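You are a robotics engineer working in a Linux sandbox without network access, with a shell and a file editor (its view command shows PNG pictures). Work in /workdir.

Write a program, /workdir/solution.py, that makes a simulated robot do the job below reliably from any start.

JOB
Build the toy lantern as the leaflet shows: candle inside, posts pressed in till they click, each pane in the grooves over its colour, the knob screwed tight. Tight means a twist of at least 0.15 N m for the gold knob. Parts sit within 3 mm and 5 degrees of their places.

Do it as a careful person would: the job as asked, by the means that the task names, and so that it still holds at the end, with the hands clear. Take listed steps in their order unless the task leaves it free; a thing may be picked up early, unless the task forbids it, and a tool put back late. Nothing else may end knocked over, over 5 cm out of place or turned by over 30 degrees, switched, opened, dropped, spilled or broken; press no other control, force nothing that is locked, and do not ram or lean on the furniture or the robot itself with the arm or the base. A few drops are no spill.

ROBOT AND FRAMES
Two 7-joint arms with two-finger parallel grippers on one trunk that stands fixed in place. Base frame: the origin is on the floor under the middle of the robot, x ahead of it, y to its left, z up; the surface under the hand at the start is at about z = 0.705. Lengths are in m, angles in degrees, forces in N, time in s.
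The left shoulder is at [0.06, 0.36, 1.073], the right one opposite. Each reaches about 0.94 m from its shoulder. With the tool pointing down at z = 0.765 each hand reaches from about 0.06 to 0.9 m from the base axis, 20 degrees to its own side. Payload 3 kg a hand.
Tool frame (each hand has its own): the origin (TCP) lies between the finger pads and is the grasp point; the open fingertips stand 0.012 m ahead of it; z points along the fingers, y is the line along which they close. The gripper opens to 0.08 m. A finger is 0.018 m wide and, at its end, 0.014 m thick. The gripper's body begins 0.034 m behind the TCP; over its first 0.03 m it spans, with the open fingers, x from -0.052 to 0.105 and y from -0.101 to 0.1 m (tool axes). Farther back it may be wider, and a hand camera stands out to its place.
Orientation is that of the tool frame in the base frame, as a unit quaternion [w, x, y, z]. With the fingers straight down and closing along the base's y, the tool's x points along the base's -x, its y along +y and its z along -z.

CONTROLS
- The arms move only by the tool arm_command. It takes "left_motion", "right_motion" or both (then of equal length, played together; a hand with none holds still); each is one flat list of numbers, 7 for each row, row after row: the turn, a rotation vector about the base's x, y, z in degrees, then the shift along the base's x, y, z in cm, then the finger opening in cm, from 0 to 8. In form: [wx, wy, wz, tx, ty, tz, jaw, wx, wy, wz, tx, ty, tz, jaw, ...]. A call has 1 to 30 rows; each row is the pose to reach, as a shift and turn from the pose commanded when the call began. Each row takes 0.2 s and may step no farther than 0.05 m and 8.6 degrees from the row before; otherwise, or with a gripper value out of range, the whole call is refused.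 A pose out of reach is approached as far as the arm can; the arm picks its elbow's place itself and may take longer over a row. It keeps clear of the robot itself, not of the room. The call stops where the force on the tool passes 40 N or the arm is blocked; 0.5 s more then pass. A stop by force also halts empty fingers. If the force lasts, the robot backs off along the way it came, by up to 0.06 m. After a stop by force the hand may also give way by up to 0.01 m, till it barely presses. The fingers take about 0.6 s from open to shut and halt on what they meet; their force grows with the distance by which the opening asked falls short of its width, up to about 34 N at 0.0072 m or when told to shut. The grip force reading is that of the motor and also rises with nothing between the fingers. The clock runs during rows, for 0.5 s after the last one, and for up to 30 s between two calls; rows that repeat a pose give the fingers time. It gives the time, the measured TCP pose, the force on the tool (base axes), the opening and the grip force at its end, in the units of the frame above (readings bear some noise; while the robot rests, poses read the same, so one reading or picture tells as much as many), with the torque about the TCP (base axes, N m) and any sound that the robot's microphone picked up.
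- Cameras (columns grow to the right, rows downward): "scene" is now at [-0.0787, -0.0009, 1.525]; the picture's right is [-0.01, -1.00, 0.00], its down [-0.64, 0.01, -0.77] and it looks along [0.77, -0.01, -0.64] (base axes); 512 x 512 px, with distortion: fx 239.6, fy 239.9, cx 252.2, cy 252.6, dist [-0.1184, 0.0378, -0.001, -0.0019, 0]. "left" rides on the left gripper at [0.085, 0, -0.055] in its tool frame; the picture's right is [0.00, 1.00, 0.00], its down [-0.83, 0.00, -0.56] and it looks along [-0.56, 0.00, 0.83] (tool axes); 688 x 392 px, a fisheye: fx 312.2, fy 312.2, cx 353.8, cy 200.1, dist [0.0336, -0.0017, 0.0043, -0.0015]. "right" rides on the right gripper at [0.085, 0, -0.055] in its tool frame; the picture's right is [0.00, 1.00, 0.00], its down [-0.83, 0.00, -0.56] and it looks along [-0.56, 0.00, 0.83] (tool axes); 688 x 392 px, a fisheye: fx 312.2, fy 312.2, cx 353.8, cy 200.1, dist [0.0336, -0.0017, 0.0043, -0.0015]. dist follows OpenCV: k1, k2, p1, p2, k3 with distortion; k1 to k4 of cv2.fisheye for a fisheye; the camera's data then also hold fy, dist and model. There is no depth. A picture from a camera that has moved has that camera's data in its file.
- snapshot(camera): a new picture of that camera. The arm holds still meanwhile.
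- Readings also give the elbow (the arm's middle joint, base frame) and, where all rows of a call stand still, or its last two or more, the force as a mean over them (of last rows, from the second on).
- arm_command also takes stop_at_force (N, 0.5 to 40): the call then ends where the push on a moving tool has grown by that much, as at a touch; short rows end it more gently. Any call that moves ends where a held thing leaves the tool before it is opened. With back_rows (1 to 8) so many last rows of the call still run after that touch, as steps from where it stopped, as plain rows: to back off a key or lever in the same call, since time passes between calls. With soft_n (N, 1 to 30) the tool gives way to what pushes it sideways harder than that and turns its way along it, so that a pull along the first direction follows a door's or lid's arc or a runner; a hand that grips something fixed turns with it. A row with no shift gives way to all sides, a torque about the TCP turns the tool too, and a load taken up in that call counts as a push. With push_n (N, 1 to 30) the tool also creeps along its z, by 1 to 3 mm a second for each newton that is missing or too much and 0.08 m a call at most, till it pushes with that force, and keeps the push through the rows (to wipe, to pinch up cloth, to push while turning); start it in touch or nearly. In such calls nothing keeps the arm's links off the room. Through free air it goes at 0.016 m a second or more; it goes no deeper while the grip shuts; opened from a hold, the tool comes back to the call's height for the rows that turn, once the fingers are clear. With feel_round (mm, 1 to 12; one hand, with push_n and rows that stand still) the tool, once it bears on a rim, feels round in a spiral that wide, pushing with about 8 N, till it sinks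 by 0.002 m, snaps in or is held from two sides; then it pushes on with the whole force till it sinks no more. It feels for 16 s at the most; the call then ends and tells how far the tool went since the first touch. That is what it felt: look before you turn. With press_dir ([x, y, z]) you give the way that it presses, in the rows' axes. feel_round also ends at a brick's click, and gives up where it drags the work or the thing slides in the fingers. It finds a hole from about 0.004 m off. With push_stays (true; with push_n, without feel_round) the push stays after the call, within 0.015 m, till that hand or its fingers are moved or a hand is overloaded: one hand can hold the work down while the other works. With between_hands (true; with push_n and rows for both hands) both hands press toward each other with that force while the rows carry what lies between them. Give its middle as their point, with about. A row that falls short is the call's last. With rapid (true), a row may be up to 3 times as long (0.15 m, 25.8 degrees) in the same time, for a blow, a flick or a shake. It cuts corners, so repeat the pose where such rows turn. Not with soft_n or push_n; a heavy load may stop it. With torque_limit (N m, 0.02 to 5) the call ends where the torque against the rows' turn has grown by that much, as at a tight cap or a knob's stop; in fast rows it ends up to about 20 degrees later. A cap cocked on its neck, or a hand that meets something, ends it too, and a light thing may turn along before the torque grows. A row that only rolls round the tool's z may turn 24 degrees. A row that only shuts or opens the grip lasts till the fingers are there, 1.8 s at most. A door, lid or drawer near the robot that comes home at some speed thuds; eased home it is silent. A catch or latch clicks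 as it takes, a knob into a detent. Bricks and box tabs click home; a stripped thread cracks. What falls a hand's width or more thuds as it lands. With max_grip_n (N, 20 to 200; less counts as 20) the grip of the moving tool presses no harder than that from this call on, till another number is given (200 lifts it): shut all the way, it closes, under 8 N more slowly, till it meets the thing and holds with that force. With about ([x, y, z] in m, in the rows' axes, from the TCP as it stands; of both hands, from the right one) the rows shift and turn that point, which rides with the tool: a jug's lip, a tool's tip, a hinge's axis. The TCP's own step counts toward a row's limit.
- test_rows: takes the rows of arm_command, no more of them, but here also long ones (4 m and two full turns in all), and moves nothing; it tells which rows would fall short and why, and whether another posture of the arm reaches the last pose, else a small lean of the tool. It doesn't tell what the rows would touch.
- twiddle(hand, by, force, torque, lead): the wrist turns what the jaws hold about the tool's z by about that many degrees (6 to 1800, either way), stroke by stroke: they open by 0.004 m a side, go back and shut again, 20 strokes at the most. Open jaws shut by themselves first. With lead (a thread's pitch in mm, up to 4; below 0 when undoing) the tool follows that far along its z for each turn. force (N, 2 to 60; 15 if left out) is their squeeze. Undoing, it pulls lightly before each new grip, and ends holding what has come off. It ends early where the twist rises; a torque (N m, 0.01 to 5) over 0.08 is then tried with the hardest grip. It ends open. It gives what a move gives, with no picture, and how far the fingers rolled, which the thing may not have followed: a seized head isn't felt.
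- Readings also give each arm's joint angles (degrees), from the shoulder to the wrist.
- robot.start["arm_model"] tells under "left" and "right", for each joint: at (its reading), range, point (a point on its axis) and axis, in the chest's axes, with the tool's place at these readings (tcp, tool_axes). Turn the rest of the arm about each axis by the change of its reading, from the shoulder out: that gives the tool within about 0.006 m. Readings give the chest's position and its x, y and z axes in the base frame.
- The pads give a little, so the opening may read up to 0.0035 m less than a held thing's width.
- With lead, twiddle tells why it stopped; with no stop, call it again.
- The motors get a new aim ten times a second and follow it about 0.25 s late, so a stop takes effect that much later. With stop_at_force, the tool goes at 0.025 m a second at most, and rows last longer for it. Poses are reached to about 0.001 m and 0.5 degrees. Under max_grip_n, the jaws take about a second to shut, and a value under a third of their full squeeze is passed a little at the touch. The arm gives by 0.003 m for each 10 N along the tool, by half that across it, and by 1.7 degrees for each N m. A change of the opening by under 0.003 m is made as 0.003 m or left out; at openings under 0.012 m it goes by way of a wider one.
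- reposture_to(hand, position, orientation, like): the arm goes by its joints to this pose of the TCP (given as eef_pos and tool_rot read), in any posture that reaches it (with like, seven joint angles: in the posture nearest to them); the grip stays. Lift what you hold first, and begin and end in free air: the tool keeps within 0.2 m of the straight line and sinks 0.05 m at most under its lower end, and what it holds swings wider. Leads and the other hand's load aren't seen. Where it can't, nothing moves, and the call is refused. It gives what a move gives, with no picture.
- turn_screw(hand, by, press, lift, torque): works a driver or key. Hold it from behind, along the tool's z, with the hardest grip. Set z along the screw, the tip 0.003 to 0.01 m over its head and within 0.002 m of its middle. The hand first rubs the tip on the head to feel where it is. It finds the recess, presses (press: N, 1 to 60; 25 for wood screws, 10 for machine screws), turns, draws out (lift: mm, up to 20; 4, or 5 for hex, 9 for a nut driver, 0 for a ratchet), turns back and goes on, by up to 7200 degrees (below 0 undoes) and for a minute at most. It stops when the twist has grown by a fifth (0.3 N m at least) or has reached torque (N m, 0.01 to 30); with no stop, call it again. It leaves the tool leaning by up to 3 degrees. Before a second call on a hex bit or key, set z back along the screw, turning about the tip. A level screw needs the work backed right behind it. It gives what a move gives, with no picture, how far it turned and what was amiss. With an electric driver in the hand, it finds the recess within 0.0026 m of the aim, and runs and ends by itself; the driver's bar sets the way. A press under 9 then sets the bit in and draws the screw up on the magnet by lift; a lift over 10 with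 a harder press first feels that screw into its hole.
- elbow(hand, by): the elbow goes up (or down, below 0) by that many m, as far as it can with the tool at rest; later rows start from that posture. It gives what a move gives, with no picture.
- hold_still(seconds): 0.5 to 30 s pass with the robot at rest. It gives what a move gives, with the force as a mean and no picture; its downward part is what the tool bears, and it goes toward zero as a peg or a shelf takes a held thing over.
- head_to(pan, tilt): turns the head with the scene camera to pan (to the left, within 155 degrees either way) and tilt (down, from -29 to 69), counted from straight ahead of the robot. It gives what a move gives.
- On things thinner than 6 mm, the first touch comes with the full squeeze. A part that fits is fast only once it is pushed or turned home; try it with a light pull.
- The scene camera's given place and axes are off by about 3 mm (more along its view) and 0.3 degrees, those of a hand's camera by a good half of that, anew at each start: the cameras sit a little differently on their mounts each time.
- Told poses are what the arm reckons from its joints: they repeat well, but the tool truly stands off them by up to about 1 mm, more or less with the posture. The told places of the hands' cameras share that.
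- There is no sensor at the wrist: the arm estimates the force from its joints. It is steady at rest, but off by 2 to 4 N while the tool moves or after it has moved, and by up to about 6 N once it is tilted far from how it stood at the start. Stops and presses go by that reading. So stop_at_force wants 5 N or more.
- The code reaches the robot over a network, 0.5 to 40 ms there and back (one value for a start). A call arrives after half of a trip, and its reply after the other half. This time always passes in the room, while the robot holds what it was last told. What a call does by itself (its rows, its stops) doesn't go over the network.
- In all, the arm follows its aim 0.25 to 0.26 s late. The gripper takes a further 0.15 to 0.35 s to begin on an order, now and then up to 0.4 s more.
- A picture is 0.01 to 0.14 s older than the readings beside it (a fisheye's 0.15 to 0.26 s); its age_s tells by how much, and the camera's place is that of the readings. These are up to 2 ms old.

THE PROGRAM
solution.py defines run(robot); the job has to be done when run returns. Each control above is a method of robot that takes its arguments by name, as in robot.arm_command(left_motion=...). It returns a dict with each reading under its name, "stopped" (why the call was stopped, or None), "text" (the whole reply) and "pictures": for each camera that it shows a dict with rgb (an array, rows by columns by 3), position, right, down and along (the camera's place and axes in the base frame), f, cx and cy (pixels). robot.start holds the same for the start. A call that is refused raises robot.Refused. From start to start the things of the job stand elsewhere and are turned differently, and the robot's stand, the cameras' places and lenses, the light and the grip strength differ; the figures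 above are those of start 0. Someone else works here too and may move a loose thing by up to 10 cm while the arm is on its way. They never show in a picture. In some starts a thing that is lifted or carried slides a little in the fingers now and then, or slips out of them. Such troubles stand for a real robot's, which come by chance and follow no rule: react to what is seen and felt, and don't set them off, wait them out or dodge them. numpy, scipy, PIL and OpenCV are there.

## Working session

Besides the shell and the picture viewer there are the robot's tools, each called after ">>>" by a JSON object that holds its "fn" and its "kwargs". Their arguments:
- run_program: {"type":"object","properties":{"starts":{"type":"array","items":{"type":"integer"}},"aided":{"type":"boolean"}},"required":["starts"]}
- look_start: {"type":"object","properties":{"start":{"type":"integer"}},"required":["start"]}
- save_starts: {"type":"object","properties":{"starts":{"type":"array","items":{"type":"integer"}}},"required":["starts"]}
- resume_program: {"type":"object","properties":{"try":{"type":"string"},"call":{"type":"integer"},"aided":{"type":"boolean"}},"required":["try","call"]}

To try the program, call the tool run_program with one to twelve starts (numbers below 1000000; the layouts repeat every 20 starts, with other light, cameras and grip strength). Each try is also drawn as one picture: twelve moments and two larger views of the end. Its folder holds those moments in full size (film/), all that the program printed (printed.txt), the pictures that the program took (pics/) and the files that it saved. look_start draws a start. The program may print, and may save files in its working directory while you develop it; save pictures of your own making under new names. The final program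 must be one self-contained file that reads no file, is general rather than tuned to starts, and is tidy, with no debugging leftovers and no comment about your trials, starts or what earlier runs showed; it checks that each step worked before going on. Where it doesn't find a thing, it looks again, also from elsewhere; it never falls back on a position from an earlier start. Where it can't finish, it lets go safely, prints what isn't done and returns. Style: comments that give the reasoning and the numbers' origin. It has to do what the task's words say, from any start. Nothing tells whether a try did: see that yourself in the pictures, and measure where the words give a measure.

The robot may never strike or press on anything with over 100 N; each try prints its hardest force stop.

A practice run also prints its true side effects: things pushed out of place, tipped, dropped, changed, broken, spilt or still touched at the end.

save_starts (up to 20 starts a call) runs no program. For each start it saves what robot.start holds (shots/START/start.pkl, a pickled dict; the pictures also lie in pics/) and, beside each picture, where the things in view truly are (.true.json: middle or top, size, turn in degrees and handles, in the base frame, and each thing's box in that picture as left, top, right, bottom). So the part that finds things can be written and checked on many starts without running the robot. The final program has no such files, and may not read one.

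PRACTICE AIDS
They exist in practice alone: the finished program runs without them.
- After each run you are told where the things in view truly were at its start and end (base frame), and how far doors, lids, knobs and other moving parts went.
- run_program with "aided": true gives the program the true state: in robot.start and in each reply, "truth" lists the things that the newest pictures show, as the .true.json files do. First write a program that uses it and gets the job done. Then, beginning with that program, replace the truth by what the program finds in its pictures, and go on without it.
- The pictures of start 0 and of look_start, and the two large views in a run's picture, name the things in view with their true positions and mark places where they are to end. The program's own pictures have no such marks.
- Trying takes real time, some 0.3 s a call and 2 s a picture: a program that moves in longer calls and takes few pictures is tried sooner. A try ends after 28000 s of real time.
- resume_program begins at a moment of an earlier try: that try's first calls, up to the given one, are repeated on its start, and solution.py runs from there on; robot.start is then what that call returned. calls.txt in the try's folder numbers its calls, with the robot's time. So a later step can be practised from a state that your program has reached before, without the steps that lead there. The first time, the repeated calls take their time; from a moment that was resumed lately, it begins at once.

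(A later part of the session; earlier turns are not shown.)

>>> {"fn": "run_program", "kwargs": {"starts": [616,617,618,619,620,621,622,623,624,625], "aided": true}}

```text
start 616: the program ran to its end; ended at 119 s after 77 calls; force stops 2, the hardest at 40 N; side effects: none; picture: runs/067_start616/film.png
truly, at the start (base frame, m): lantern base middle [0.489, 0.038, 0.72], turned 100.0 degrees; toy candle middle [0.427, 0.42, 0.734], turned -61.0 degrees; red picture pane middle [0.532, -0.16, 0.759], turned -90.0 degrees; yellow picture pane middle [0.472, -0.16, 0.759], turned -90.0 degrees; yellow picture pane middle [0.352, -0.16, 0.759], turned -90.0 degrees; red picture pane middle [0.412, -0.16, 0.759], turned -90.0 degrees; square lantern roof middle [0.384, -0.302, 0.758], turned -90.0 degrees; green lantern bead middle [0.328, 0.441, 0.718], turned 60.0 degrees; round lantern roof middle [0.503, -0.317, 0.724], turned 88.0 degrees; lantern post middle [0.505, 0.43, 0.774], turned -90.0 degrees; lantern post middle [0.505, 0.37, 0.774], turned -90.0 degrees; lantern post middle [0.505, 0.31, 0.774], turned -90.0 degrees; lantern post middle [0.505, 0.25, 0.774], turned -90.0 degrees; gold knob middle [0.339, 0.072, 0.716], turned -163.0 degrees; blue stacking ring middle [0.635, -0.12, 0.714], turned -90.0 degrees; red cube block middle [0.68, -0.19, 0.721], turned -90.0 degrees
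truly, at the end (base frame, m): lantern base middle [0.489, 0.038, 0.72], turned 100.0 degrees; toy candle middle [0.427, 0.42, 0.734], turned -61.0 degrees; red picture pane middle [0.532, -0.16, 0.759], turned -90.0 degrees; yellow picture pane middle [0.472, -0.16, 0.759], turned -90.0 degrees; yellow picture pane middle [0.352, -0.16, 0.759], turned -90.0 degrees; red picture pane middle [0.412, -0.16, 0.759], turned -90.0 degrees; square lantern roof middle [0.384, -0.302, 0.758], turned -90.0 degrees; green lantern bead middle [0.328, 0.441, 0.718], turned 60.0 degrees; round lantern roof middle [0.503, -0.317, 0.724], turned 88.0 degrees; lantern post middle [0.517, 0.418, 0.776], turned -91.0 degrees; lantern post middle [0.505, 0.37, 0.774], turned -90.0 degrees; lantern post middle [0.505, 0.31, 0.774], turned -90.0 degrees; lantern post middle [0.505, 0.25, 0.774], turned -90.0 degrees; gold knob middle [0.339, 0.072, 0.716], turned -163.0 degrees; tray of lantern posts middle [0.445, 0.34, 0.715], turned -90.0 degrees; glockenspiel mallet middle [0.562, -0.52, 0.713], turned -90.0 degrees
truly, parts that move: shape sorter lid turns from 0 (shut) to 115 (open) degrees: -0 at the start, -0 to -0 on the way, -0 at the end; left birch drawer slides from 0 (shut) to 304 (open) mm: 0 at the start, 0 to 0 on the way, 0 at the end; top grey drawer slides from 0 (shut) to 296 (open) mm: 0 at the start, 0 to 0 on the way, 0 at the end
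Not finished: the left arm can't get to where it is needed. Not built in: candle, post, post, post, post, red pane, red pane, yellow pane, yellow pane, square roof, bead, round roof, knob.
The candle is set down again.

start 617: the program ran to its end; ended at 322 s after 181 calls; force stops 0; side effects: none; picture: runs/067_start617/film.png
truly, at the start (base frame, m): lantern base middle [0.606, -0.069, 0.72], turned 123.0 degrees; toy candle middle [0.528, 0.167, 0.734], turned 19.0 degrees; red picture pane middle [0.633, -0.253, 0.759], turned -93.0 degrees; yellow picture pane middle [0.573, -0.251, 0.759], turned -93.0 degrees; yellow picture pane middle [0.453, -0.245, 0.759], turned -93.0 degrees; red picture pane middle [0.513, -0.248, 0.759], turned -93.0 degrees; square lantern roof middle [0.479, -0.389, 0.758], turned -93.0 degrees; green lantern bead middle [0.43, 0.115, 0.718], turned 108.0 degrees; round lantern roof middle [0.623, -0.36, 0.724], turned -109.0 degrees; lantern post middle [0.608, 0.322, 0.774], turned -93.0 degrees; lantern post middle [0.605, 0.262, 0.774], turned -93.0 degrees; lantern post middle [0.602, 0.202, 0.774], turned -93.0 degrees; lantern post middle [0.598, 0.142, 0.774], turned -93.0 degrees; gold knob middle [0.43, 0.309, 0.721], turned -167.0 degrees; tray of lantern posts middle [0.543, 0.235, 0.715], turned -93.0 degrees; tray of lantern panes middle [0.538, -0.329, 0.716], turned -93.0 degrees
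truly, at the end (base frame, m): lantern base middle [0.606, -0.069, 0.72], turned 123.0 degrees; toy candle middle [0.605, -0.069, 0.753], turned 71.0 degrees; red picture pane middle [0.633, -0.253, 0.759], turned -93.0 degrees; yellow picture pane middle [0.573, -0.251, 0.759], turned -93.0 degrees; yellow picture pane middle [0.453, -0.245, 0.759], turned -93.0 degrees; red picture pane middle [0.513, -0.248, 0.759], turned -93.0 degrees; square lantern roof middle [0.479, -0.389, 0.758], turned -93.0 degrees; green lantern bead middle [0.43, 0.115, 0.718], turned 108.0 degrees; round lantern roof middle [0.623, -0.36, 0.724], turned -109.0 degrees; lantern post middle [0.608, 0.322, 0.774], turned -93.0 degrees; lantern post middle [0.605, 0.262, 0.774], turned -93.0 degrees; lantern post middle [0.602, 0.202, 0.774], turned -93.0 degrees; lantern post middle [0.598, 0.142, 0.774], turned -93.0 degrees; gold knob middle [0.43, 0.309, 0.721], turned -167.0 degrees; tray of lantern panes middle [0.538, -0.329, 0.716], turned -93.0 degrees; tray of lantern posts middle [0.543, 0.235, 0.715], turned -93.0 degrees
truly, parts that move: left birch drawer slides from 0 (shut) to 304 (open) mm: 0 at the start, 0 to 0 on the way, 0 at the end
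The candle slipped out of the fingers.
The candle is not seen in its place: looking for it.
The candle can't be gripped where it is: trying to draw it clear.
Looking for the candle again.
The lantern is built and its knob is tight.

start 618: the program ran to its end; ended at 233 s after 132 calls; force stops 0; side effects: none; picture: runs/067_start618/film.png
truly, at the start (base frame, m): lantern base middle [0.618, -0.101, 0.72], turned 105.0 degrees; toy candle middle [0.507, 0.155, 0.734], turned -32.0 degrees; red picture pane middle [0.682, -0.31, 0.759], turned -90.0 degrees; yellow picture pane middle [0.622, -0.31, 0.759], turned -90.0 degrees; yellow picture pane middle [0.502, -0.31, 0.759], turned -90.0 degrees; red picture pane middle [0.562, -0.31, 0.759], turned -90.0 degrees; square lantern roof middle [0.534, -0.452, 0.758], turned -90.0 degrees; green lantern bead middle [0.507, -0.163, 0.713], turned 27.0 degrees; round lantern roof middle [0.655, -0.418, 0.724], turned 93.0 degrees; lantern post middle [0.655, 0.28, 0.774], turned -90.0 degrees; lantern post middle [0.655, 0.22, 0.774], turned -90.0 degrees; lantern post middle [0.655, 0.16, 0.774], turned -90.0 degrees; lantern post middle [0.655, 0.1, 0.774], turned -90.0 degrees; gold knob middle [0.436, 0.204, 0.716], turned 91.0 degrees; tray of lantern panes middle [0.59, -0.39, 0.716], turned -90.0 degrees; tray of lantern posts middle [0.595, 0.19, 0.715], turned -90.0 degrees
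truly, at the end (base frame, m): lantern base middle [0.618, -0.1, 0.72], turned 103.0 degrees; toy candle middle [0.619, -0.101, 0.753], turned -154.0 degrees; red picture pane middle [0.682, -0.31, 0.759], turned -90.0 degrees; yellow picture pane middle [0.622, -0.31, 0.759], turned -90.0 degrees; yellow picture pane middle [0.502, -0.31, 0.759], turned -90.0 degrees; red picture pane middle [0.562, -0.31, 0.759], turned -90.0 degrees; square lantern roof middle [0.534, -0.452, 0.758], turned -90.0 degrees; green lantern bead middle [0.507, -0.163, 0.713], turned 27.0 degrees; round lantern roof middle [0.655, -0.418, 0.724], turned 93.0 degrees; lantern post middle [0.655, 0.28, 0.774], turned -90.0 degrees; lantern post middle [0.655, 0.22, 0.774], turned -90.0 degrees; lantern post middle [0.655, 0.16, 0.774], turned -90.0 degrees; lantern post middle [0.655, 0.1, 0.774], turned -90.0 degrees; gold knob middle [0.436, 0.204, 0.716], turned 91.0 degrees; tray of lantern panes middle [0.59, -0.39, 0.716], turned -90.0 degrees; tray of lantern posts middle [0.595, 0.19, 0.715], turned -90.0 degrees
truly, parts that move: left birch drawer slides from 0 (shut) to 304 (open) mm: 0 at the start, 0 to 0 on the way, 0 at the end
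The candle slipped out of the fingers.
The candle is not seen in its place: looking for it.
The lantern is built and its knob is tight.

start 619: the program ran to its end; ended at 827 s after 447 calls; force stops 0; side effects: none; picture: runs/067_start619/film.png
truly, at the start (base frame, m): lantern base middle [0.716, -0.075, 0.72], turned 7.0 degrees; toy candle middle [0.588, -0.059, 0.729], turned 53.0 degrees; red picture pane middle [0.733, -0.251, 0.759], turned -91.0 degrees; yellow picture pane middle [0.673, -0.25, 0.759], turned -91.0 degrees; yellow picture pane middle [0.553, -0.248, 0.759], turned -91.0 degrees; red picture pane middle [0.613, -0.249, 0.759], turned -91.0 degrees; square lantern roof middle [0.584, -0.39, 0.758], turned -91.0 degrees; green lantern bead middle [0.625, 0.319, 0.718], turned -31.0 degrees; round lantern roof middle [0.72, -0.385, 0.724], turned -91.0 degrees; lantern post middle [0.705, 0.33, 0.774], turned -90.0 degrees; lantern post middle [0.705, 0.27, 0.774], turned -90.0 degrees; lantern post middle [0.705, 0.21, 0.774], turned -90.0 degrees; lantern post middle [0.705, 0.15, 0.774], turned -90.0 degrees; gold knob middle [0.528, 0.176, 0.721], turned 91.0 degrees; tray of lantern posts middle [0.645, 0.24, 0.715], turned -90.0 degrees; tray of lantern panes middle [0.641, -0.329, 0.716], turned -91.0 degrees
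truly, at the end (base frame, m): lantern base middle [0.716, -0.078, 0.72], turned 5.0 degrees; toy candle middle [0.716, -0.077, 0.753], turned -45.0 degrees; red picture pane middle [0.733, -0.251, 0.759], turned -91.0 degrees; yellow picture pane middle [0.673, -0.25, 0.759], turned -91.0 degrees; yellow picture pane middle [0.553, -0.248, 0.759], turned -91.0 degrees; red picture pane middle [0.613, -0.249, 0.759], turned -91.0 degrees; square lantern roof middle [0.584, -0.39, 0.758], turned -91.0 degrees; green lantern bead middle [0.625, 0.319, 0.718], turned -31.0 degrees; round lantern roof middle [0.72, -0.385, 0.724], turned -91.0 degrees; lantern post middle [0.705, 0.33, 0.774], turned -90.0 degrees; lantern post middle [0.705, 0.27, 0.774], turned -90.0 degrees; lantern post middle [0.705, 0.21, 0.774], turned -90.0 degrees; lantern post middle [0.705, 0.15, 0.774], turned -90.0 degrees; gold knob middle [0.528, 0.176, 0.721], turned 91.0 degrees; tray of lantern panes middle [0.641, -0.329, 0.716], turned -91.0 degrees; tray of lantern posts middle [0.645, 0.24, 0.715], turned -90.0 degrees
truly, parts that move: left birch drawer slides from 0 (shut) to 304 (open) mm: 0 at the start, 0 to 0 on the way, 0 at the end
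The candle slipped out of the fingers.
The candle is not seen in its place: looking for it.
Looking for the candle again.
Looking for the candle again.
The candle can't be gripped where it is: trying to draw it clear.
Looking for the candle again.
Looking for the candle again.
Looking for the candle again.
The candle can't be gripped where it is: trying to draw it clear.
Looking for the candle again.
Looking for the candle again.
The candle can't be gripped where it is: trying to draw it clear.
Looking for the candle again.
The candle can't be gripped where it is: trying to draw it clear.
Looking for the candle again.
The lantern is built and its knob is tight.

start 620: the program ran to its end; ended at 968 s after 515 calls; force stops 0; side effects: lantern candle on the floor; picture: runs/067_start620/film.png
truly, at the start (base frame, m): lantern base middle [0.659, 0.052, 0.72], turned 100.0 degrees; toy candle middle [0.543, 0.009, 0.729], turned -113.0 degrees; red picture pane middle [0.682, -0.16, 0.759], turned -90.0 degrees; yellow picture pane middle [0.622, -0.16, 0.759], turned -90.0 degrees; yellow picture pane middle [0.502, -0.16, 0.759], turned -90.0 degrees; red picture pane middle [0.562, -0.16, 0.759], turned -90.0 degrees; square lantern roof middle [0.534, -0.302, 0.758], turned -90.0 degrees; green lantern bead middle [0.579, 0.422, 0.718], turned 60.0 degrees; round lantern roof middle [0.655, -0.268, 0.724], turned 95.0 degrees; lantern post middle [0.65, 0.389, 0.774], turned -94.0 degrees; lantern post middle [0.646, 0.329, 0.774], turned -94.0 degrees; lantern post middle [0.642, 0.27, 0.774], turned -94.0 degrees; lantern post middle [0.638, 0.21, 0.774], turned -94.0 degrees; gold knob middle [0.508, 0.363, 0.721], turned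 74.0 degrees; tray of lantern posts middle [0.584, 0.304, 0.715], turned -94.0 degrees; tray of lantern panes middle [0.59, -0.24, 0.716], turned -90.0 degrees
truly, at the end (base frame, m): lantern base middle [0.659, 0.052, 0.72], turned 100.0 degrees; toy candle middle [-0.138, 0.691, 0.018], turned -72.0 degrees; red picture pane middle [0.682, -0.16, 0.759], turned -90.0 degrees; yellow picture pane middle [0.622, -0.16, 0.759], turned -90.0 degrees; yellow picture pane middle [0.502, -0.16, 0.759], turned -90.0 degrees; red picture pane middle [0.562, -0.16, 0.759], turned -90.0 degrees; square lantern roof middle [0.534, -0.302, 0.758], turned -90.0 degrees; green lantern bead middle [0.579, 0.422, 0.718], turned 60.0 degrees; round lantern roof middle [0.655, -0.268, 0.724], turned 95.0 degrees; lantern post middle [0.65, 0.389, 0.774], turned -94.0 degrees; lantern post middle [0.646, 0.329, 0.774], turned -94.0 degrees; lantern post middle [0.642, 0.27, 0.774], turned -94.0 degrees; lantern post middle [0.638, 0.21, 0.774], turned -94.0 degrees; gold knob middle [0.508, 0.363, 0.721], turned 74.0 degrees; tray of lantern posts middle [0.584, 0.304, 0.715], turned -94.0 degrees; tray of lantern panes middle [0.59, -0.24, 0.716], turned -90.0 degrees
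truly, parts that move: left birch drawer slides from 0 (shut) to 304 (open) mm: 0 at the start, 0 to 0 on the way, 0 at the end
The candle slipped out of the fingers.
The candle is not seen in its place: looking for it.
Looking for the candle again.
Looking for the candle again.
The candle can't be gripped where it is: trying to draw it clear.
Looking for the candle again.
Looking for the candle again.
Looking for the candle again.
The candle can't be gripped where it is: trying to draw it clear.
Looking for the candle again.
Looking for the candle again.
Looking for the candle again.
The candle can't be gripped where it is: trying to draw it clear.
Looking for the candle again.
Looking for the candle again.
The candle can't be gripped where it is: trying to draw it clear.
Looking for the candle again.
The candle can't be gripped where it is: trying to draw it clear.
Looking for the candle again.
Not finished: no candle could be found and picked up. Not built in: candle, post, post, post, post, red pane, red pane, yellow pane, yellow pane, square roof, bead, round roof, knob.

start 621: the program ran to its end; ended at 310 s after 175 calls; force stops 0; side effects: none; picture: runs/067_start621/film.png
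truly, at the start (base frame, m): lantern base middle [0.699, -0.13, 0.72], turned -23.0 degrees; toy candle middle [0.508, -0.056, 0.729], turned 108.0 degrees; red picture pane middle [0.732, -0.36, 0.759], turned -90.0 degrees; yellow picture pane middle [0.672, -0.36, 0.759], turned -90.0 degrees; yellow picture pane middle [0.552, -0.36, 0.759], turned -90.0 degrees; red picture pane middle [0.612, -0.36, 0.759], turned -90.0 degrees; square lantern roof middle [0.584, -0.502, 0.758], turned -90.0 degrees; green lantern bead middle [0.535, -0.122, 0.713], turned -80.0 degrees; round lantern roof middle [0.715, -0.469, 0.724], turned -134.0 degrees; lantern post middle [0.705, 0.23, 0.774], turned -90.0 degrees; lantern post middle [0.705, 0.17, 0.774], turned -90.0 degrees; lantern post middle [0.705, 0.11, 0.774], turned -90.0 degrees; lantern post middle [0.705, 0.05, 0.774], turned -90.0 degrees; gold knob middle [0.614, 0.065, 0.721], turned -3.0 degrees; tray of lantern posts middle [0.645, 0.14, 0.715], turned -90.0 degrees; tray of lantern panes middle [0.64, -0.44, 0.716], turned -90.0 degrees
truly, at the end (base frame, m): lantern base middle [0.697, -0.128, 0.72], turned -22.0 degrees; toy candle middle [0.698, -0.129, 0.753], turned 138.0 degrees; red picture pane middle [0.732, -0.36, 0.759], turned -90.0 degrees; yellow picture pane middle [0.672, -0.36, 0.759], turned -90.0 degrees; yellow picture pane middle [0.552, -0.36, 0.759], turned -90.0 degrees; red picture pane middle [0.612, -0.36, 0.759], turned -90.0 degrees; square lantern roof middle [0.584, -0.502, 0.758], turned -90.0 degrees; green lantern bead middle [0.492, -0.171, 0.713], turned -78.0 degrees; round lantern roof middle [0.715, -0.469, 0.724], turned -134.0 degrees; lantern post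 middle [0.705, 0.23, 0.774], turned -90.0 degrees; lantern post middle [0.705, 0.17, 0.774], turned -90.0 degrees; lantern post middle [0.705, 0.11, 0.774], turned -90.0 degrees; lantern post middle [0.705, 0.05, 0.774], turned -90.0 degrees; gold knob middle [0.614, 0.065, 0.721], turned -3.0 degrees; tray of lantern panes middle [0.64, -0.44, 0.716], turned -90.0 degrees
truly, parts that move: left birch drawer slides from 0 (shut) to 304 (open) mm: 0 at the start, 0 to 0 on the way, 0 at the end
The candle slipped out of the fingers.
The candle is not seen in its place: looking for it.
The candle can't be gripped where it is: trying to draw it clear.
Looking for the candle again.
The lantern is built and its knob is tight.

start 622: the program ran to its end; ended at 337 s after 184 calls; force stops 0; side effects: none; picture: runs/067_start622/film.png
truly, at the start (base frame, m): lantern base middle [0.573, -0.07, 0.72], turned 92.0 degrees; toy candle middle [0.449, -0.179, 0.729], turned 127.0 degrees; red picture pane middle [0.634, -0.308, 0.759], turned -91.0 degrees; yellow picture pane middle [0.574, -0.307, 0.759], turned -91.0 degrees; yellow picture pane middle [0.454, -0.304, 0.759], turned -91.0 degrees; red picture pane middle [0.514, -0.305, 0.759], turned -91.0 degrees; square lantern roof middle [0.484, -0.447, 0.758], turned -91.0 degrees; green lantern bead middle [0.379, 0.085, 0.713], turned -78.0 degrees; round lantern roof middle [0.623, -0.475, 0.724], turned 40.0 degrees; lantern post middle [0.61, 0.261, 0.774], turned -86.0 degrees; lantern post middle [0.613, 0.202, 0.774], turned -86.0 degrees; lantern post middle [0.617, 0.142, 0.774], turned -86.0 degrees; lantern post middle [0.621, 0.082, 0.774], turned -86.0 degrees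; gold knob middle [0.539, 0.251, 0.721], turned -130.0 degrees; tray of lantern posts middle [0.555, 0.168, 0.715], turned -86.0 degrees; tray of lantern panes middle [0.541, -0.386, 0.716], turned -91.0 degrees
truly, at the end (base frame, m): lantern base middle [0.573, -0.07, 0.72], turned 92.0 degrees; toy candle middle [0.572, -0.07, 0.753], turned -37.0 degrees; red picture pane middle [0.634, -0.308, 0.759], turned -91.0 degrees; yellow picture pane middle [0.574, -0.307, 0.759], turned -91.0 degrees; yellow picture pane middle [0.454, -0.304, 0.759], turned -91.0 degrees; red picture pane middle [0.514, -0.305, 0.759], turned -91.0 degrees; square lantern roof middle [0.484, -0.447, 0.758], turned -91.0 degrees; green lantern bead middle [0.379, 0.085, 0.713], turned -78.0 degrees; round lantern roof middle [0.623, -0.475, 0.724], turned 40.0 degrees; lantern post middle [0.61, 0.261, 0.774], turned -86.0 degrees; lantern post middle [0.613, 0.202, 0.774], turned -86.0 degrees; lantern post middle [0.617, 0.142, 0.774], turned -86.0 degrees; lantern post middle [0.621, 0.082, 0.774], turned -86.0 degrees; gold knob middle [0.539, 0.251, 0.721], turned -130.0 degrees; tray of lantern panes middle [0.541, -0.386, 0.716], turned -91.0 degrees; tray of lantern posts middle [0.555, 0.168, 0.715], turned -86.0 degrees
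truly, parts that move: left birch drawer slides from 0 (shut) to 304 (open) mm: 0 at the start, 0 to 0 on the way, 0 at the end
The candle slipped out of the fingers.
The candle is not seen in its place: looking for it.
The candle can't be gripped where it is: trying to draw it clear.
Looking for the candle again.
The lantern is built and its knob is tight.

start 623: the program ran to its end; ended at 124 s after 77 calls; force stops 2, the hardest at 40 N; side effects: none; picture: runs/067_start623/film.png
truly, at the start (base frame, m): lantern base middle [0.503, 0.067, 0.72], turned -175.0 degrees; toy candle middle [0.49, 0.554, 0.729], turned 132.0 degrees; red picture pane middle [0.532, -0.16, 0.759], turned -90.0 degrees; yellow picture pane middle [0.472, -0.16, 0.759], turned -90.0 degrees; yellow picture pane middle [0.352, -0.16, 0.759], turned -90.0 degrees; red picture pane middle [0.412, -0.16, 0.759], turned -90.0 degrees; square lantern roof middle [0.384, -0.302, 0.758], turned -90.0 degrees; green lantern bead middle [0.319, 0.538, 0.713], turned 21.0 degrees; round lantern roof middle [0.52, -0.295, 0.724], turned -90.0 degrees; lantern post middle [0.505, 0.43, 0.774], turned -90.0 degrees; lantern post middle [0.505, 0.37, 0.774], turned -90.0 degrees; lantern post middle [0.505, 0.31, 0.774], turned -90.0 degrees; lantern post middle [0.505, 0.25, 0.774], turned -90.0 degrees; gold knob middle [0.286, 0.226, 0.716], turned 52.0 degrees; shape sorter lid middle [0.813, -0.265, 0.794], turned to -0.0 degrees (shut 0.0, open 115.0); blue cylinder block middle [0.658, -0.243, 0.724], turned -73.0 degrees
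truly, at the end (base frame, m): lantern base middle [0.503, 0.067, 0.72], turned -175.0 degrees; toy candle middle [0.489, 0.554, 0.729], turned 131.0 degrees; red picture pane middle [0.532, -0.16, 0.759], turned -90.0 degrees; yellow picture pane middle [0.472, -0.16, 0.759], turned -90.0 degrees; yellow picture pane middle [0.352, -0.16, 0.759], turned -90.0 degrees; red picture pane middle [0.412, -0.16, 0.759], turned -90.0 degrees; square lantern roof middle [0.384, -0.302, 0.758], turned -90.0 degrees; green lantern bead middle [0.319, 0.538, 0.713], turned 21.0 degrees; round lantern roof middle [0.52, -0.295, 0.724], turned -90.0 degrees; lantern post middle [0.505, 0.429, 0.774], turned -90.0 degrees; lantern post middle [0.505, 0.37, 0.774], turned -90.0 degrees; lantern post middle [0.505, 0.31, 0.774], turned -90.0 degrees; lantern post middle [0.505, 0.25, 0.774], turned -90.0 degrees; gold knob middle [0.286, 0.226, 0.716], turned 52.0 degrees; tray of lantern posts middle [0.445, 0.34, 0.715], turned -90.0 degrees; glockenspiel mallet middle [0.562, -0.52, 0.713], turned -90.0 degrees
truly, parts that move: shape sorter lid turns from 0 (shut) to 115 (open) degrees: -0 at the start, -0 to -0 on the way, -0 at the end; left birch drawer slides from 0 (shut) to 304 (open) mm: 0 at the start, 0 to 0 on the way, 0 at the end; top grey drawer slides from 0 (shut) to 296 (open) mm: 0 at the start, 0 to 0 on the way, 0 at the end
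Not finished: the left arm can't get to where it is needed. Not built in: candle, post, post, post, post, red pane, red pane, yellow pane, yellow pane, square roof, bead, round roof, knob.
The candle is set down again.

start 624: the program ran to its end; ended at 1235 s after 603 calls; force stops 1, the hardest at 40 N; side effects: none; picture: runs/067_start624/film.png
truly, at the start (base frame, m): lantern base middle [0.661, -0.03, 0.72], turned 102.0 degrees; toy candle middle [0.582, 0.346, 0.734], turned -83.0 degrees; red picture pane middle [0.682, -0.26, 0.759], turned -90.0 degrees; yellow picture pane middle [0.622, -0.26, 0.759], turned -90.0 degrees; yellow picture pane middle [0.502, -0.26, 0.759], turned -90.0 degrees; red picture pane middle [0.562, -0.26, 0.759], turned -90.0 degrees; square lantern roof middle [0.534, -0.402, 0.758], turned -90.0 degrees; green lantern bead middle [0.507, 0.451, 0.713], turned 124.0 degrees; round lantern roof middle [0.676, -0.373, 0.724], turned -42.0 degrees; lantern post middle [0.665, 0.315, 0.774], turned -88.0 degrees; lantern post middle [0.667, 0.255, 0.774], turned -88.0 degrees; lantern post middle [0.669, 0.195, 0.774], turned -88.0 degrees; lantern post middle [0.671, 0.135, 0.774], turned -88.0 degrees; gold knob middle [0.462, 0.0, 0.716], turned 81.0 degrees; tray of lantern panes middle [0.59, -0.34, 0.716], turned -90.0 degrees; tray of lantern posts middle [0.608, 0.223, 0.715], turned -88.0 degrees
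truly, at the end (base frame, m): lantern base middle [0.661, -0.03, 0.72], turned 102.0 degrees; toy candle middle [0.662, -0.03, 0.753], turned 131.0 degrees; red picture pane middle [0.682, -0.26, 0.759], turned -90.0 degrees; yellow picture pane middle [0.622, -0.26, 0.759], turned -90.0 degrees; yellow picture pane middle [0.502, -0.26, 0.759], turned -90.0 degrees; red picture pane middle [0.562, -0.26, 0.759], turned -90.0 degrees; square lantern roof middle [0.534, -0.402, 0.758], turned -90.0 degrees; green lantern bead middle [0.507, 0.451, 0.713], turned 124.0 degrees; round lantern roof middle [0.676, -0.373, 0.724], turned -42.0 degrees; lantern post middle [0.665, 0.315, 0.774], turned -88.0 degrees; lantern post middle [0.667, 0.255, 0.774], turned -88.0 degrees; lantern post middle [0.669, 0.195, 0.774], turned -88.0 degrees; lantern post middle [0.672, 0.135, 0.774], turned -88.0 degrees; gold knob middle [0.462, 0.0, 0.716], turned 81.0 degrees; tray of lantern panes middle [0.59, -0.34, 0.716], turned -90.0 degrees; tray of lantern posts middle [0.608, 0.223, 0.715], turned -88.0 degrees
truly, parts that move: top grey drawer slides from 0 (shut) to 296 (open) mm: 0 at the start, 0 to 0 on the way, 0 at the end; middle birch drawer slides from 0 (shut) to 304 (open) mm: 0 at the start, 0 to 0 on the way, 0 at the end; left birch drawer slides from 0 (shut) to 304 (open) mm: 0 at the start, 0 to 0 on the way, 0 at the end
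The candle slipped out of the fingers.
The candle is not seen in its place: looking for it.
The candle can't be gripped where it is: trying to draw it clear.
Looking for the candle again.
The candle can't be gripped where it is: trying to draw it clear.
Looking for the candle again.
The candle can't be gripped where it is: trying to draw it clear.
Looking for the candle again.
The candle can't be gripped where it is: trying to draw it clear.
Looking for the candle again.
The candle can't be gripped where it is: trying to draw it clear.
Looking for the candle again.
The candle can't be gripped where it is: trying to draw it clear.
Looking for the candle again.
Looking for the candle again.
The candle can't be gripped where it is: trying to draw it clear.
Looking for the candle again.
The candle is set down again.
The candle slipped out of the fingers.
The candle is not seen in its place: looking for it.
The lantern is built and its knob is tight.

start 625: the program ran to its end; ended at 818 s after 442 calls; force stops 0; side effects: none; picture: runs/067_start625/film.png
truly, at the start (base frame, m): lantern base middle [0.568, -0.129, 0.72], turned -128.0 degrees; toy candle middle [0.39, 0.248, 0.729], turned -144.0 degrees; red picture pane middle [0.632, -0.31, 0.759], turned -90.0 degrees; yellow picture pane middle [0.572, -0.31, 0.759], turned -90.0 degrees; yellow picture pane middle [0.452, -0.31, 0.759], turned -90.0 degrees; red picture pane middle [0.512, -0.31, 0.759], turned -90.0 degrees; square lantern roof middle [0.484, -0.452, 0.758], turned -90.0 degrees; green lantern bead middle [0.434, -0.062, 0.713], turned 51.0 degrees; round lantern roof middle [0.605, -0.415, 0.724], turned 98.0 degrees; lantern post middle [0.614, 0.261,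 0.774], turned -91.0 degrees; lantern post middle [0.613, 0.201, 0.774], turned -91.0 degrees; lantern post middle [0.612, 0.141, 0.774], turned -91.0 degrees; lantern post middle [0.61, 0.081, 0.774], turned -91.0 degrees; gold knob middle [0.386, 0.133, 0.716], turned -147.0 degrees; tray of lantern panes middle [0.54, -0.39, 0.716], turned -90.0 degrees; blue stacking ring middle [0.735, -0.27, 0.714], turned -90.0 degrees
truly, at the end (base frame, m): lantern base middle [0.568, -0.129, 0.72], turned -128.0 degrees; toy candle middle [0.172, -0.128, 0.063], turned 83.0 degrees; red picture pane middle [0.632, -0.31, 0.759], turned -90.0 degrees; yellow picture pane middle [0.572, -0.31, 0.759], turned -90.0 degrees; yellow picture pane middle [0.452, -0.31, 0.759], turned -90.0 degrees; red picture pane middle [0.512, -0.31, 0.759], turned -90.0 degrees; square lantern roof middle [0.484, -0.452, 0.758], turned -90.0 degrees; green lantern bead middle [0.434, -0.062, 0.713], turned 51.0 degrees; round lantern roof middle [0.605, -0.415, 0.724], turned 98.0 degrees; lantern post middle [0.614, 0.261, 0.774], turned -91.0 degrees; lantern post middle [0.613, 0.201, 0.774], turned -91.0 degrees; lantern post middle [0.612, 0.141, 0.774], turned -91.0 degrees; lantern post middle [0.61, 0.081, 0.774], turned -91.0 degrees; gold knob middle [0.386, 0.133, 0.716], turned -147.0 degrees; tray of lantern panes middle [0.54, -0.39, 0.716], turned -90.0 degrees; tray of lantern posts middle [0.552, 0.172, 0.715], turned -91.0 degrees
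truly, parts that move: left birch drawer slides from 0 (shut) to 304 (open) mm: 0 at the start, 0 to 0 on the way, 0 at the end; top grey drawer slides from 0 (shut) to 296 (open) mm: 0 at the start, 0 to 0 on the way, 0 at the end
The candle slipped out of the fingers.
The candle is not seen in its place: looking for it.
Looking for the candle again.
Looking for the candle again.
Looking for the candle again.
Looking for the candle again.
Looking for the candle again.
Looking for the candle again.
Looking for the candle again.
Looking for the candle again.
Looking for the candle again.
Looking for the candle again.
Looking for the candle again.
Looking for the candle again.
Not finished: no candle could be found and picked up. Not built in: candle, post, post, post, post, red pane, red pane, yellow pane, yellow pane, square roof, bead, round roof, knob.
```

```bash
cd /workdir
for s in 616 623; do echo == $s; sed -n '/> lift/,$p' runs/067_start$s/log.txt | cut -c1-250 | head -9; done
for s in 619 620 624; do echo == $s; sed -n '/DROP/,$p' runs/067_start$s/log.txt | grep -v "^> find\|survey\|find_lantern" | awk '/^> grip|^> drag_clear/{n=1} /^< grip|^> survey|^> study|^< find_parts/{n=0} {if (/grasp |^< grip|^> drag|NOREACH|refine/) print substr($0,1,130)}' | head -24; done
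```

```text
== 616
> lift left 
    c58 t92 l [426.6 420.3 757.0 -0.0 -0.1 -30.1] F 0.3 -1.2 -0.6 Tz 0.12 w 35.0   T[-1, 0, -2] tilt 0 G 29.2 E 134 J -15 20 2 158 -14 3 -29
    c61 t95 l [416.5 424.3 897.1 2.9 35.6 -4.4] F -0.3 -1.4 1.2 Tz 0.16 w 35.0   T[-1, 0, -2] tilt 36 G 29.0 E 138 J -27 7 20 138 -9 72 -5
    c62 t97 l [410.0 428.8 804.9 -11.3 57.1 10.8] F -2.0 -2.1 5.9 Tz 0.17 w 35.0 row 9 (left hand): the force on the tool passed its limit at 40 N (the readings are from after the stop)  T[0, 0, -1] tilt 58 G 28.5 E 129 J -27 34 16 121 -7 85 6
    c64 t100 l [460.1 420.0 1019.7 0.0 15.4 -0.2] F 0.1 0.5 -0.1 Tz 0.12 w 35.0   T[-1, 0, -1] tilt 16 G 29.6 E 140 J -26 -13 18 138 2 70 -10
    c66 t102 l [410.4 428.6 804.9 -11.2 56.8 10.8] F 0.6 -2.4 1.5 Tz 0.1 w 35.0 row 11 (left hand): the force on the tool passed its limit at 40 N (the readings are from after the stop)  T[0, 0, -2] tilt 58 G 28.6 E 129 J -27 34 16 121 -7 85 6
> clear_away
> put_back left
    c68 t105 l [420.2 423.4 898.1 5.4 22.0 -14.0] F -0.1 -0.3 -0.3 Tz 0.16 w 35.0   T[0, 0, -2] tilt 23 G 29.0 E 139 J -27 -2 20 147 -9 56 -15
== 623
> lift left 
    c58 t92 l [490.1 553.5 750.9 -0.2 0.3 -24.8] F 0.7 1.0 -1.8 Tz 0.14 w 35.0   T[0, -1, -2] tilt 0 G 43.9 E 132 J -26 28 2 140 -3 13 -47
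    c60 t96 l [528.3 552.9 896.9 31.6 19.7 -57.9] F -0.8 -0.7 0.4 Tz -0.1 w 35.0   T[0, 0, -2] tilt 37 G 44.0 E 135 J -15 16 3 126 -42 60 -41
    c61 t98 l [551.6 551.7 785.4 56.7 13.4 -76.7] F -1.4 -0.8 1.4 Tz -0.42 w 35.0 row 10 (left hand): the force on the tool passed its limit at 40 N (the readings are from after the stop)  T[0, 0, -2] tilt 58 G 44.1 E 128 J -6 37 0 119 -70 64 -27
    c63 t102 l [460.0 419.5 1019.4 -0.2 15.2 -0.3] F 0.4 0.3 0.8 Tz 0.19 w 35.0   T[0, 0, -2] tilt 15 G 44.3 E 140 J -11 -12 3 138 -1 69 -8
    c65 t105 l [526.4 516.8 929.2 38.8 26.0 -56.1] F -0.6 -1.8 1.5 Tz -0.25 w 35.0   T[1, 0, -2] tilt 47 G 44.3 E 136 J -8 16 3 123 -42 74 -37
    c66 t107 l [551.0 551.3 785.1 56.6 13.8 -76.4] F -1.3 -0.8 1.8 Tz -0.34 w 35.0 row 9 (left hand): the force on the tool passed its limit at 40 N (the readings are from after the stop)  T[0, 0, -2] tilt 58 G 43.8 E 128 J -6 37 0 119 -69 64 -27
> clear_away
> put_back left
== 619
   refine candle [41, 42, 43] [504.7 -21.3 736.6 -10.7 46.8 102.0] d [0.1 -0.2 -0.3 1.9 0.1 0.0] 1.00
> drag_clear candle 
   refine candle [68, 69, 70] [503.9 -38.2 737.1 12.3 46.8 76.7] d [-0.1 -0.1 -0.7 1.4 -0.1 -0.0] 0.99
> drag_clear candle 
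   refine candle [87, 88, 89] [501.5 -13.5 736.1 -20.0 43.7 122.2] d [0.8 -0.0 -0.1 2.8 -1.1 -0.0] 0.99
> drag_clear candle 
   refine candle [98, 99, 100] [498.2 -9.3 736.6 -26.9 39.8 123.0] d [0.7 -0.6 -0.3 1.6 -0.3 -0.0] 1.00
> drag_clear candle 
   refine candle [109, 110, 111] [525.2 -14.4 723.0 0.0 -0.0 -64.7] d [0.4 0.0 -0.4 0.0 -0.8 0.0] 0.92
   grasp right lean 60 h 0.027 tool [500.7 -25.9 723.0 12.8 -27.1 25.3] tilt 30
< grip True 
== 620
   refine candle [41, 42, 43] [499.9 74.9 737.1 31.1 36.6 46.9] d [-0.7 -1.1 -0.4 1.9 -0.2 -0.0] 0.98
> drag_clear candle 
   refine candle [68, 69, 70] [449.4 107.2 736.6 29.8 38.3 48.3] d [-1.1 -1.1 -0.2 3.1 1.4 0.0] 0.98
> drag_clear candle 
   refine candle [95, 96, 97] [444.7 111.8 736.4 30.1 38.4 48.5] d [-1.0 -1.3 0.1 2.6 0.3 0.0] 0.99
> drag_clear candle 
   refine candle [114, 115, 116] [429.4 103.8 736.9 43.3 21.1 24.2] d [-0.8 -0.0 -0.2 3.9 0.5 0.0] 0.94
> drag_clear candle 
   refine candle [125, 126, 127] [428.5 108.9 736.3 42.9 22.1 27.9] d [-1.0 -1.1 0.0 2.1 0.6 0.0] 0.90
> drag_clear candle 
== 624
   refine candle [25, 26, 27] [563.5 349.1 728.0 0.0 0.0 36.7] d [-0.1 0.0 -0.0 0.0 0.9 0.0] 0.95
> drag_clear candle 
   grasp right lean 60 h 0.027 tool [548.6 211.5 728.0 24.1 17.9 126.7] tilt 30
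   refine candle [36, 37, 38] [576.6 302.3 728.0 0.0 0.0 34.7] d [0.1 0.0 -0.3 0.0 0.4 0.0] 0.93
> drag_clear candle 
   grasp left lean -45 h 0.027 tool [532.0 176.2 728.0 37.0 25.6 -55.3] tilt 45
   refine candle [47, 48, 49] [579.2 274.0 728.0 0.0 0.0 33.4] d [0.5 0.0 -0.1 0.0 -0.3 0.0] 0.94
> drag_clear candle 
   grasp left lean -45 h 0.027 tool [511.0 167.8 735.9 33.9 32.5 -71.1] tilt 47
   refine candle [58, 59, 60] [576.9 260.3 728.0 0.0 0.0 32.1] d [0.1 0.0 -0.2 0.0 0.8 0.0] 0.95
> drag_clear candle 
   grasp left lean -45 h 0.027 tool [508.2 153.7 735.9 34.6 31.7 -72.4] tilt 47
   refine candle [69, 70, 71] [566.6 240.8 728.0 0.0 0.0 31.2] d [0.2 0.0 -0.3 0.0 0.7 0.0] 0.94
> drag_clear candle 
   grasp left lean -45 h 0.027 tool [522.4 114.8 735.9 35.2 31.1 -73.4] tilt 47
   refine candle [80, 81, 82] [561.6 206.2 728.0 0.0 0.0 30.7] d [0.3 0.0 -0.7 0.0 0.2 0.0] 0.94
> drag_clear candle 
   grasp left lean -45 h 0.027 tool [534.8 172.1 728.0 38.7 23.0 -59.3] tilt 45
   refine candle [91, 92, 93] [533.5 199.6 728.0 0.0 0.0 29.2] d [-0.0 0.0 -0.2 0.0 0.7 0.0] 0.95
   grasp left lean -45 h 0.027 tool [546.7 176.0 728.0 39.3 22.0 -60.8] tilt 45
< grip False 
   refine candle [102, 103, 104] [533.7 199.5 728.0 0.0 0.0 29.3] d [0.3 0.0 -0.2 0.0 0.2 0.0] 0.95
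> drag_clear candle 
   grasp left lean -45 h 0.027 tool [508.2 166.2 735.9 36.1 30.0 -75.2] tilt 47
```

```bash
cd /workdir && sed -n "/    def backdrop/,/    def racked_posts/p" src/d_scene.py; sed -n "/    def on_table/,/    def top/p" src/d_scene.py; grep -n "^def tumbled" -A48 src/*.py | cut -d- -f3- | cut -c1-140
```

```text
    def backdrop(self, kind, roofs=(ROOF, ROUND_ROOF)):
        """The roofs' pieces: a fallen pane may lie against them, with no edge to be seen between."""
        return [(piece, part.place) for part in self.loose if part.kind in roofs and kind in PANES
                for piece in part.kind.shape]

    def fallen_guesses(self, kind, views, standing):
        """Rough poses at which a part of this shape may have come to rest after a fall."""
        if kind in (ROOF, ROUND_ROOF):  # too broad to topple
            return []
        rotations = [turn(z=yaw) @ turn(x=90) for yaw in range(0, 180 if kind.period else 360, 10)]
        height = TRAY_Z + max(kind.points[:, 1].max(), 10 * MM)  # a pane may as well lie on its rack
        known = placed(self.lantern, self.base) + self.backdrop(kind) + [(kind.shape[0], place) for place in standing]
        # A red pane stands out with the red things left out of the pictures, a yellow one by its yellow.
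        shape = moved(kind.shape, inverse(kind.middle))
        ways = [(shape, known), ([Piece("yellow", shape[0].points / MM)], ())] if kind in PANES else [(shape, ())]
        found = [candidates(each, views, height, rotations, 20 // len(ways), but) for each, but in ways]
        flat = [place @ inverse(kind.middle) for place in sum(found, [])]
        if not kind.period:
            return flat
        stood = [(kind.shape[0], part.place) for part in self.first_parts if part.kind in kind.twins]
        places = tumbled(kind.shape[0], (views, known), (self.first_views, stood), 25)
        places = [min(place, upended(kind, place), key=tilt_of) for place in places]
        if kind is POST:  # most likely it rests on one of its sides
            return flat + [place @ pose(rotation=turn(z=-np.degrees(np.arctan2(*place[2, :2])))) for place in places]
        propped = [shifted(place, 5 * MM * UP) @ pose(rotation=turn(x=20 * a, z=20 * b)) @ inverse(kind.middle)
                   for each in found for place in each[:3] for a, b in ((1, 0), (-1, 0), (0, 1), (0, -1))]  # on a rack or roof
        # A pane on its long edge in the rack differs too little from the one that stood there.
        return flat + propped + places + [place @ pose([-49 * MM, 0, 36.5 * MM], turn(y=90)) for place in standing]

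    def sift(self, kind, guesses, views):
        """The places, with their fit, where these guesses lead to what can be a part.

        A thing that fitted as well before anything was touched, where no part stood, is a toy, a shadow
        or a drawing."""
        first = [part.place for part in self.first_parts if part.kind in kind.twins]
        ruled_out = [self.base @ place for each, place in self.built if each in kind.twins] + \
                    [part.place for part in self.disproved if part.kind in kind.twins]
        solid = placed(self.lantern, self.base) + self.backdrop(kind, [ROOF])  # the round one is easily pushed aside
        others = sum(self.trays.values(), self.backdrop(kind))
        return [(place, share) for place, share in confirm(kind, guesses, views, others)
                if share > 0.5 and not among(kind, place, ruled_out) and not Part(kind, place).overlaps(solid)
                and (among(kind, place, first) or agreement(kind, place, self.first_views, others) < share - 0.1)]

    def find_kind(self, kind, views):
        """As many parts of this shape as are still needed. Fallen ones are sought where too few are seen to stand."""
        count = sum(map(self.needs, kind.twins))
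        rotations = [turn(z=yaw) for yaw in range(0, max(kind.period, 1), 10)]
        results = self.sift(kind, candidates(kind.shape, views, np.mean(kind.floors), rotations, 20), views)
        standing = best_places(kind, results, 0)
        if self.first_views and len(best_places(kind, results, 0.85)) < count:
            results += self.sift(kind, self.fallen_guesses(kind, views, standing), views)
        places = best_places(kind, results, 0.62 if kind.period else 0.72)  # a circle is easily matched
        if count == 4 and not self.first_views:  # four in a row are in their rack, even if one is hard to see
            along, tray_shape = (1, POST_TRAY) if kind is POST else (0, PANE_TRAY)
            rows = [four for four in itertools.combinations(standing, 4) if row_pose(four, along) is not None]
            if rows:
                places, self.trays[along] = rows[0], placed(tray_shape, row_pose(rows[0], along))
        parts = [Part(pane_kind(place, views) if kind in PANES else kind, place) for place in places]
        return [part for twin in kind.twins for part in [each for each in parts if each.kind is twin][:self.needs(twin)]]

    def racked_posts(self):
    def on_table(self, point, known):
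        """Between the trays' corners and a point known to be on it, there is surely table; beyond may be its edge."""
        corners = np.vstack([known, *(carry(place, piece.points) for piece, place in sum(self.trays.values(), []))])
        return np.all(((corners.min(axis=0) - MM < point) & (point < corners.max(axis=0) + MM))[:2])

    def top(self):
src/a_geom.py:393:def tumbled(piece, now, before, count):
    """Like candidates, for a block at any tilt and up to 0.14 m over the table.

    now and before are views, each with the pieces known in them. Only other colour counts, and only where
    it is new. Of 2000 random turns one lies within about 8 degrees of the block's."""
    margin = 24  # cells, enough for half a pane's diagonal and its band
    now, before = (cast(views, piece.colour, TABLE_Z + GRID * np.arange(35), known) ** 2 for views, known in (now, before))
    volume = np.pad(np.maximum(now - before, 0), margin)
    seeds = 2 * np.argwhere(cv2.blur(volume, (5, 5))[::2, ::2, ::2] > 0.15)
    centres = np.array([TABLE_CELLS[0][0], TABLE_CELLS[1][0], TABLE_Z]) + (seeds - margin) * GRID
    middle, half = piece.points.mean(axis=0), np.ptp(piece.points, axis=0) / 2
    random = np.random.default_rng(0)
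    points = random.uniform(-1, 1, (4000, 3)) * (half + 12 * MM)
    points = points[(np.abs(points) > half - 10 * MM).sum(axis=1) > 1]  # near the edges: a print covers the middle
    gap = piece.distance(points + middle)
    points = np.concatenate([points[gap < 0][:50], points[gap > 6 * MM][:70]])
    weights = np.repeat([1 / 50, -1 / 70], [50, 70]).astype(np.float32)
    strides = np.array(volume.strides) // volume.itemsize
    rotations = Rotation.from_quat(random.normal(size=(2000, 4))).as_matrix()
    scores = np.array([volume.take((seeds @ strides)[:, None] + (points @ each.T / GRID).round().astype(int) @ strides)
                       @ weights for each in rotations])
    best, which, places = scores.max(axis=0), scores.argmax(axis=0), []
    while len(places) < count and best.max(initial=0) > 0.08:
        seed = best.argmax()
        places.append(pose(centres[seed], rotations[which[seed]]) @ pose(-middle))
        best[np.linalg.norm(centres - centres[seed], axis=1) < 15 * MM] = 0
    return places
```

```bash
cd /workdir && cat dev/t51.py; nproc; grep -n "^def candidates" -A32 src/a_geom.py | cut -d- -f2- | cut -c1-140
```

```text
# regression set for re-surveys: python3 dev/t51.py OUT [filter]
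import os
exec(open('/workdir/dev/vis.py').read().replace('/workdir/src/',os.environ.get('SRC','/workdir/src')+'/'))
import time,base64,re
TN={'candle':'toy candle','post':'lantern post','red pane':'red picture pane','yellow pane':'yellow picture pane','square roof':'square lantern roof','bead':'green lantern bead','round roof':'round lantern roof','knob':'gold knob'}
KN={k.name:k for k in (CANDLE, POST, RED_PANE, YELLOW_PANE, ROOF, BEAD, ROUND_ROOF, KNOB)}
def cases(d):
    views=[json.loads(l) for l in open(d+'/views.txt')]
    if len(views[0])==4:
        cs=[int(m[1]) for m in map(re.compile(r'    c(\d+) ').match,open(d+'/log.txt')) if m]
        gaps=sorted(set(range(1,max(cs)+2))-set(cs))
        views=[v+[g] for v,g in zip(views,gaps)]
    truth=[json.loads(l) for l in open(d+'/truth.txt')]
    states=[(int(l.split()[0]),pickle.loads(base64.b64decode(l.split()[2]))) for l in open(d+'/states.txt')]
    call=0; start=None; out=[]; began=False
    for l in open(d+'/log.txt'):
        m=re.match(r'    c(\d+) ',l)
        if m: call=int(m[1])
        if l.startswith('> build_in'): began=True
        if l.startswith('> survey'): start=call
        if l.startswith('> find_parts') and began and len(views[0])>4:
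            ns=[v[0] for v in views if start<v[4]<=call+1]
            T={}
            for c,t in truth:
                if start+2<c<=call+1:
                    for o in t:
                        if o[0] in TN.values() and o[1][2]>.6:
                            for k in [k for k in T if k[0]==o[0] and np.linalg.norm(np.subtract(k[1],o[1]))<.004]: del T[k]
                            T[(o[0],tuple(o[1]))]=o
            st=[s for c,s in states if c<=start][-1]
            out.append((ns,list(T.values()),st))
    return views,out
def first_scene(d,views):
    M={v[1]:v[3] for v in views}
    fv=list(runviews(d,range(1,9)).values()); [v.set_mount(np.array(M[views[i][1]])) for i,v in enumerate(fv)]
    sc=Scene(); sc.find_lantern(fv); sc.find_parts(fv); sc.remember(fv); return sc
if __name__=='__main__':
  tot=np.zeros(3,int); ims=[]
  for d in [d for a in sys.argv[1:] for d in sorted(glob.glob(f'/workdir/runs/{a}*'))]:
    if not os.path.exists(d+'/truth.txt') or '> begin' not in open(d+'/log.txt').read(): continue
    views,cs=cases(d); s0=None; seen={}
    for ns,T,st in cs:
        if len(ns)<4: continue
        built=range(st['built']) if isinstance(st['built'],int) else st['built']
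        if os.environ.get('PANES') and not any('pane' in o[0] and o[3]>10 for o in T): continue
        key=(len(built),tuple(sorted((o[0],round(o[1][0],2),round(o[1][1],2)) for o in T if o[3]>10)))
        seen[key]=seen.get(key,0)+1
        if seen[key]>2 or not key[1] and (seen[key]>1 or os.environ.get('FALLEN')): continue
        s0=s0 or first_scene(d,views)
        sc=Scene(); sc.first_views,sc.first_parts,sc.trays,sc.base=s0.first_views,s0.first_parts,s0.trays,st['base']
        for i in built: sc.add(*STEPS[i])
        sc.loose=[Part(KN[n],p) for n,p in st['loose']]
        V=list(runviews(d,ns).values()); t0=time.time(); ok=sc.find_lantern(V); sc.find_parts(V); dt=time.time()-t0
        T=list(T)
        for k,p in sc.built:
            c=carry(sc.base@p,(k.points.min(0)+k.points.max(0))/2)
            c_=[(np.linalg.norm(np.array(o[1])-c),i) for i,o in enumerate(T) if o[0]==TN[k.name]]
            if c_ and min(c_)[0]<.02: T.pop(min(c_)[1])
        msg=[]
        for p in sc.loose:
            pts=p.kind.points; c=carry(p.place,(pts.min(0)+pts.max(0))/2)
            c_=[(np.linalg.norm(np.array(o[1])-c),i) for i,o in enumerate(T) if o[0]==TN[p.kind.name]]
            e,k=min(c_) if c_ else (9,None)
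            o=T.pop(k) if e<.02 else None
            tl=tilt_of(p.place)
            if o is None: msg.append(f'FALSE {p.kind.name} {np.round(c*1000)} tilt {tl:.0f}'); tot[1]+=1
            elif e>.008 or min(abs(o[3]-tl),abs(180-o[3]-tl))>10: msg.append(f'POOR {p.kind.name} {np.round(c*1000)} err {e*1000:.0f} tilt {tl:.0f}/{o[3]}'); tot[1]+=0
            elif o[3]>10: tot[0]+=1
        for o in T:
            if any(k.name==[n for n in TN if TN[n]==o[0]][0] for k,_ in sc.todo): msg.append(f'MISSED {o[0]} {o[1]} tilt {o[3]}'); tot[2]+=1
        if msg: print(os.path.basename(d),f'v{ns[0]}-{ns[-1]} built {len(built)} {dt:.0f}s',' | '.join(msg),flush=True)
  print('fallen found, false, missed',tot)
2
367:def candidates(shape, views, height, rotations, count, known=()):
    """The poses at this height that look most like the shape, best first.

    The views' colours are cast onto level slices through the shape; a pose scores by how much
    more of the right colour lies inside the shape than in a band round it."""
    steps = np.arange(-24, 25) * GRID  # wide enough for the square roof's corners
    stencil = np.dstack(np.meshgrid(steps, steps, [0.0], indexing="ij")).reshape(49, 49, 3)
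    scores = np.zeros((len(rotations), *map(len, TABLE_CELLS)), np.float32)
    colours = {piece.colour for piece in shape} - {None}
    for colour in colours:
        pieces = [piece for piece in shape if piece.colour == colour]
        tall = np.concatenate([piece.points for piece in pieces]) @ rotations[0][2]
        levels = np.linspace(tall.min(), tall.max(), int(np.clip(np.ptp(tall) / (6 * MM), 1, 5)) + 2)[1:-1]
        slices = np.moveaxis(cast(views, colour, height + levels, known), 2, 0)
        for score, rotation in zip(scores, rotations):
            gap = np.array([np.min([piece.distance((stencil + level * UP) @ rotation) for piece in pieces], axis=0)
                            for level in levels])
            inside, band = gap < 1.5 * MM, (gap > 4 * MM) & (gap < 12 * MM)
            for picture, kernel in zip(slices, inside / inside.sum() - band / band.sum()):
                score += cv2.filter2D(picture, -1, kernel / len(colours), borderType=cv2.BORDER_CONSTANT)
    best, which = scores.max(axis=0), scores.argmax(axis=0)
    peaks = np.argwhere((best == cv2.dilate(best, np.ones((11, 11)))) & (best > 0.08))
    peaks = sorted(map(tuple, peaks), key=lambda peak: -best[peak])[:count]
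    return [pose([TABLE_CELLS[0][i], TABLE_CELLS[1][j], height], rotations[which[i, j]]) for i, j in peaks]


def tumbled(piece, now, before, count):
    """Like candidates, for a block at any tilt and up to 0.14 m over the table.

    now and before are views, each with the pieces known in them. Only other colour counts, and only where
    it is new. Of 2000 random turns one lies within about 8 degrees of the block's."""
    margin = 24  # cells, enough for half a pane's diagonal and its band
    now, before = (cast(views, piece.colour, TABLE_Z + GRID * np.arange(35), known) ** 2 for views, known in (now, before))
```

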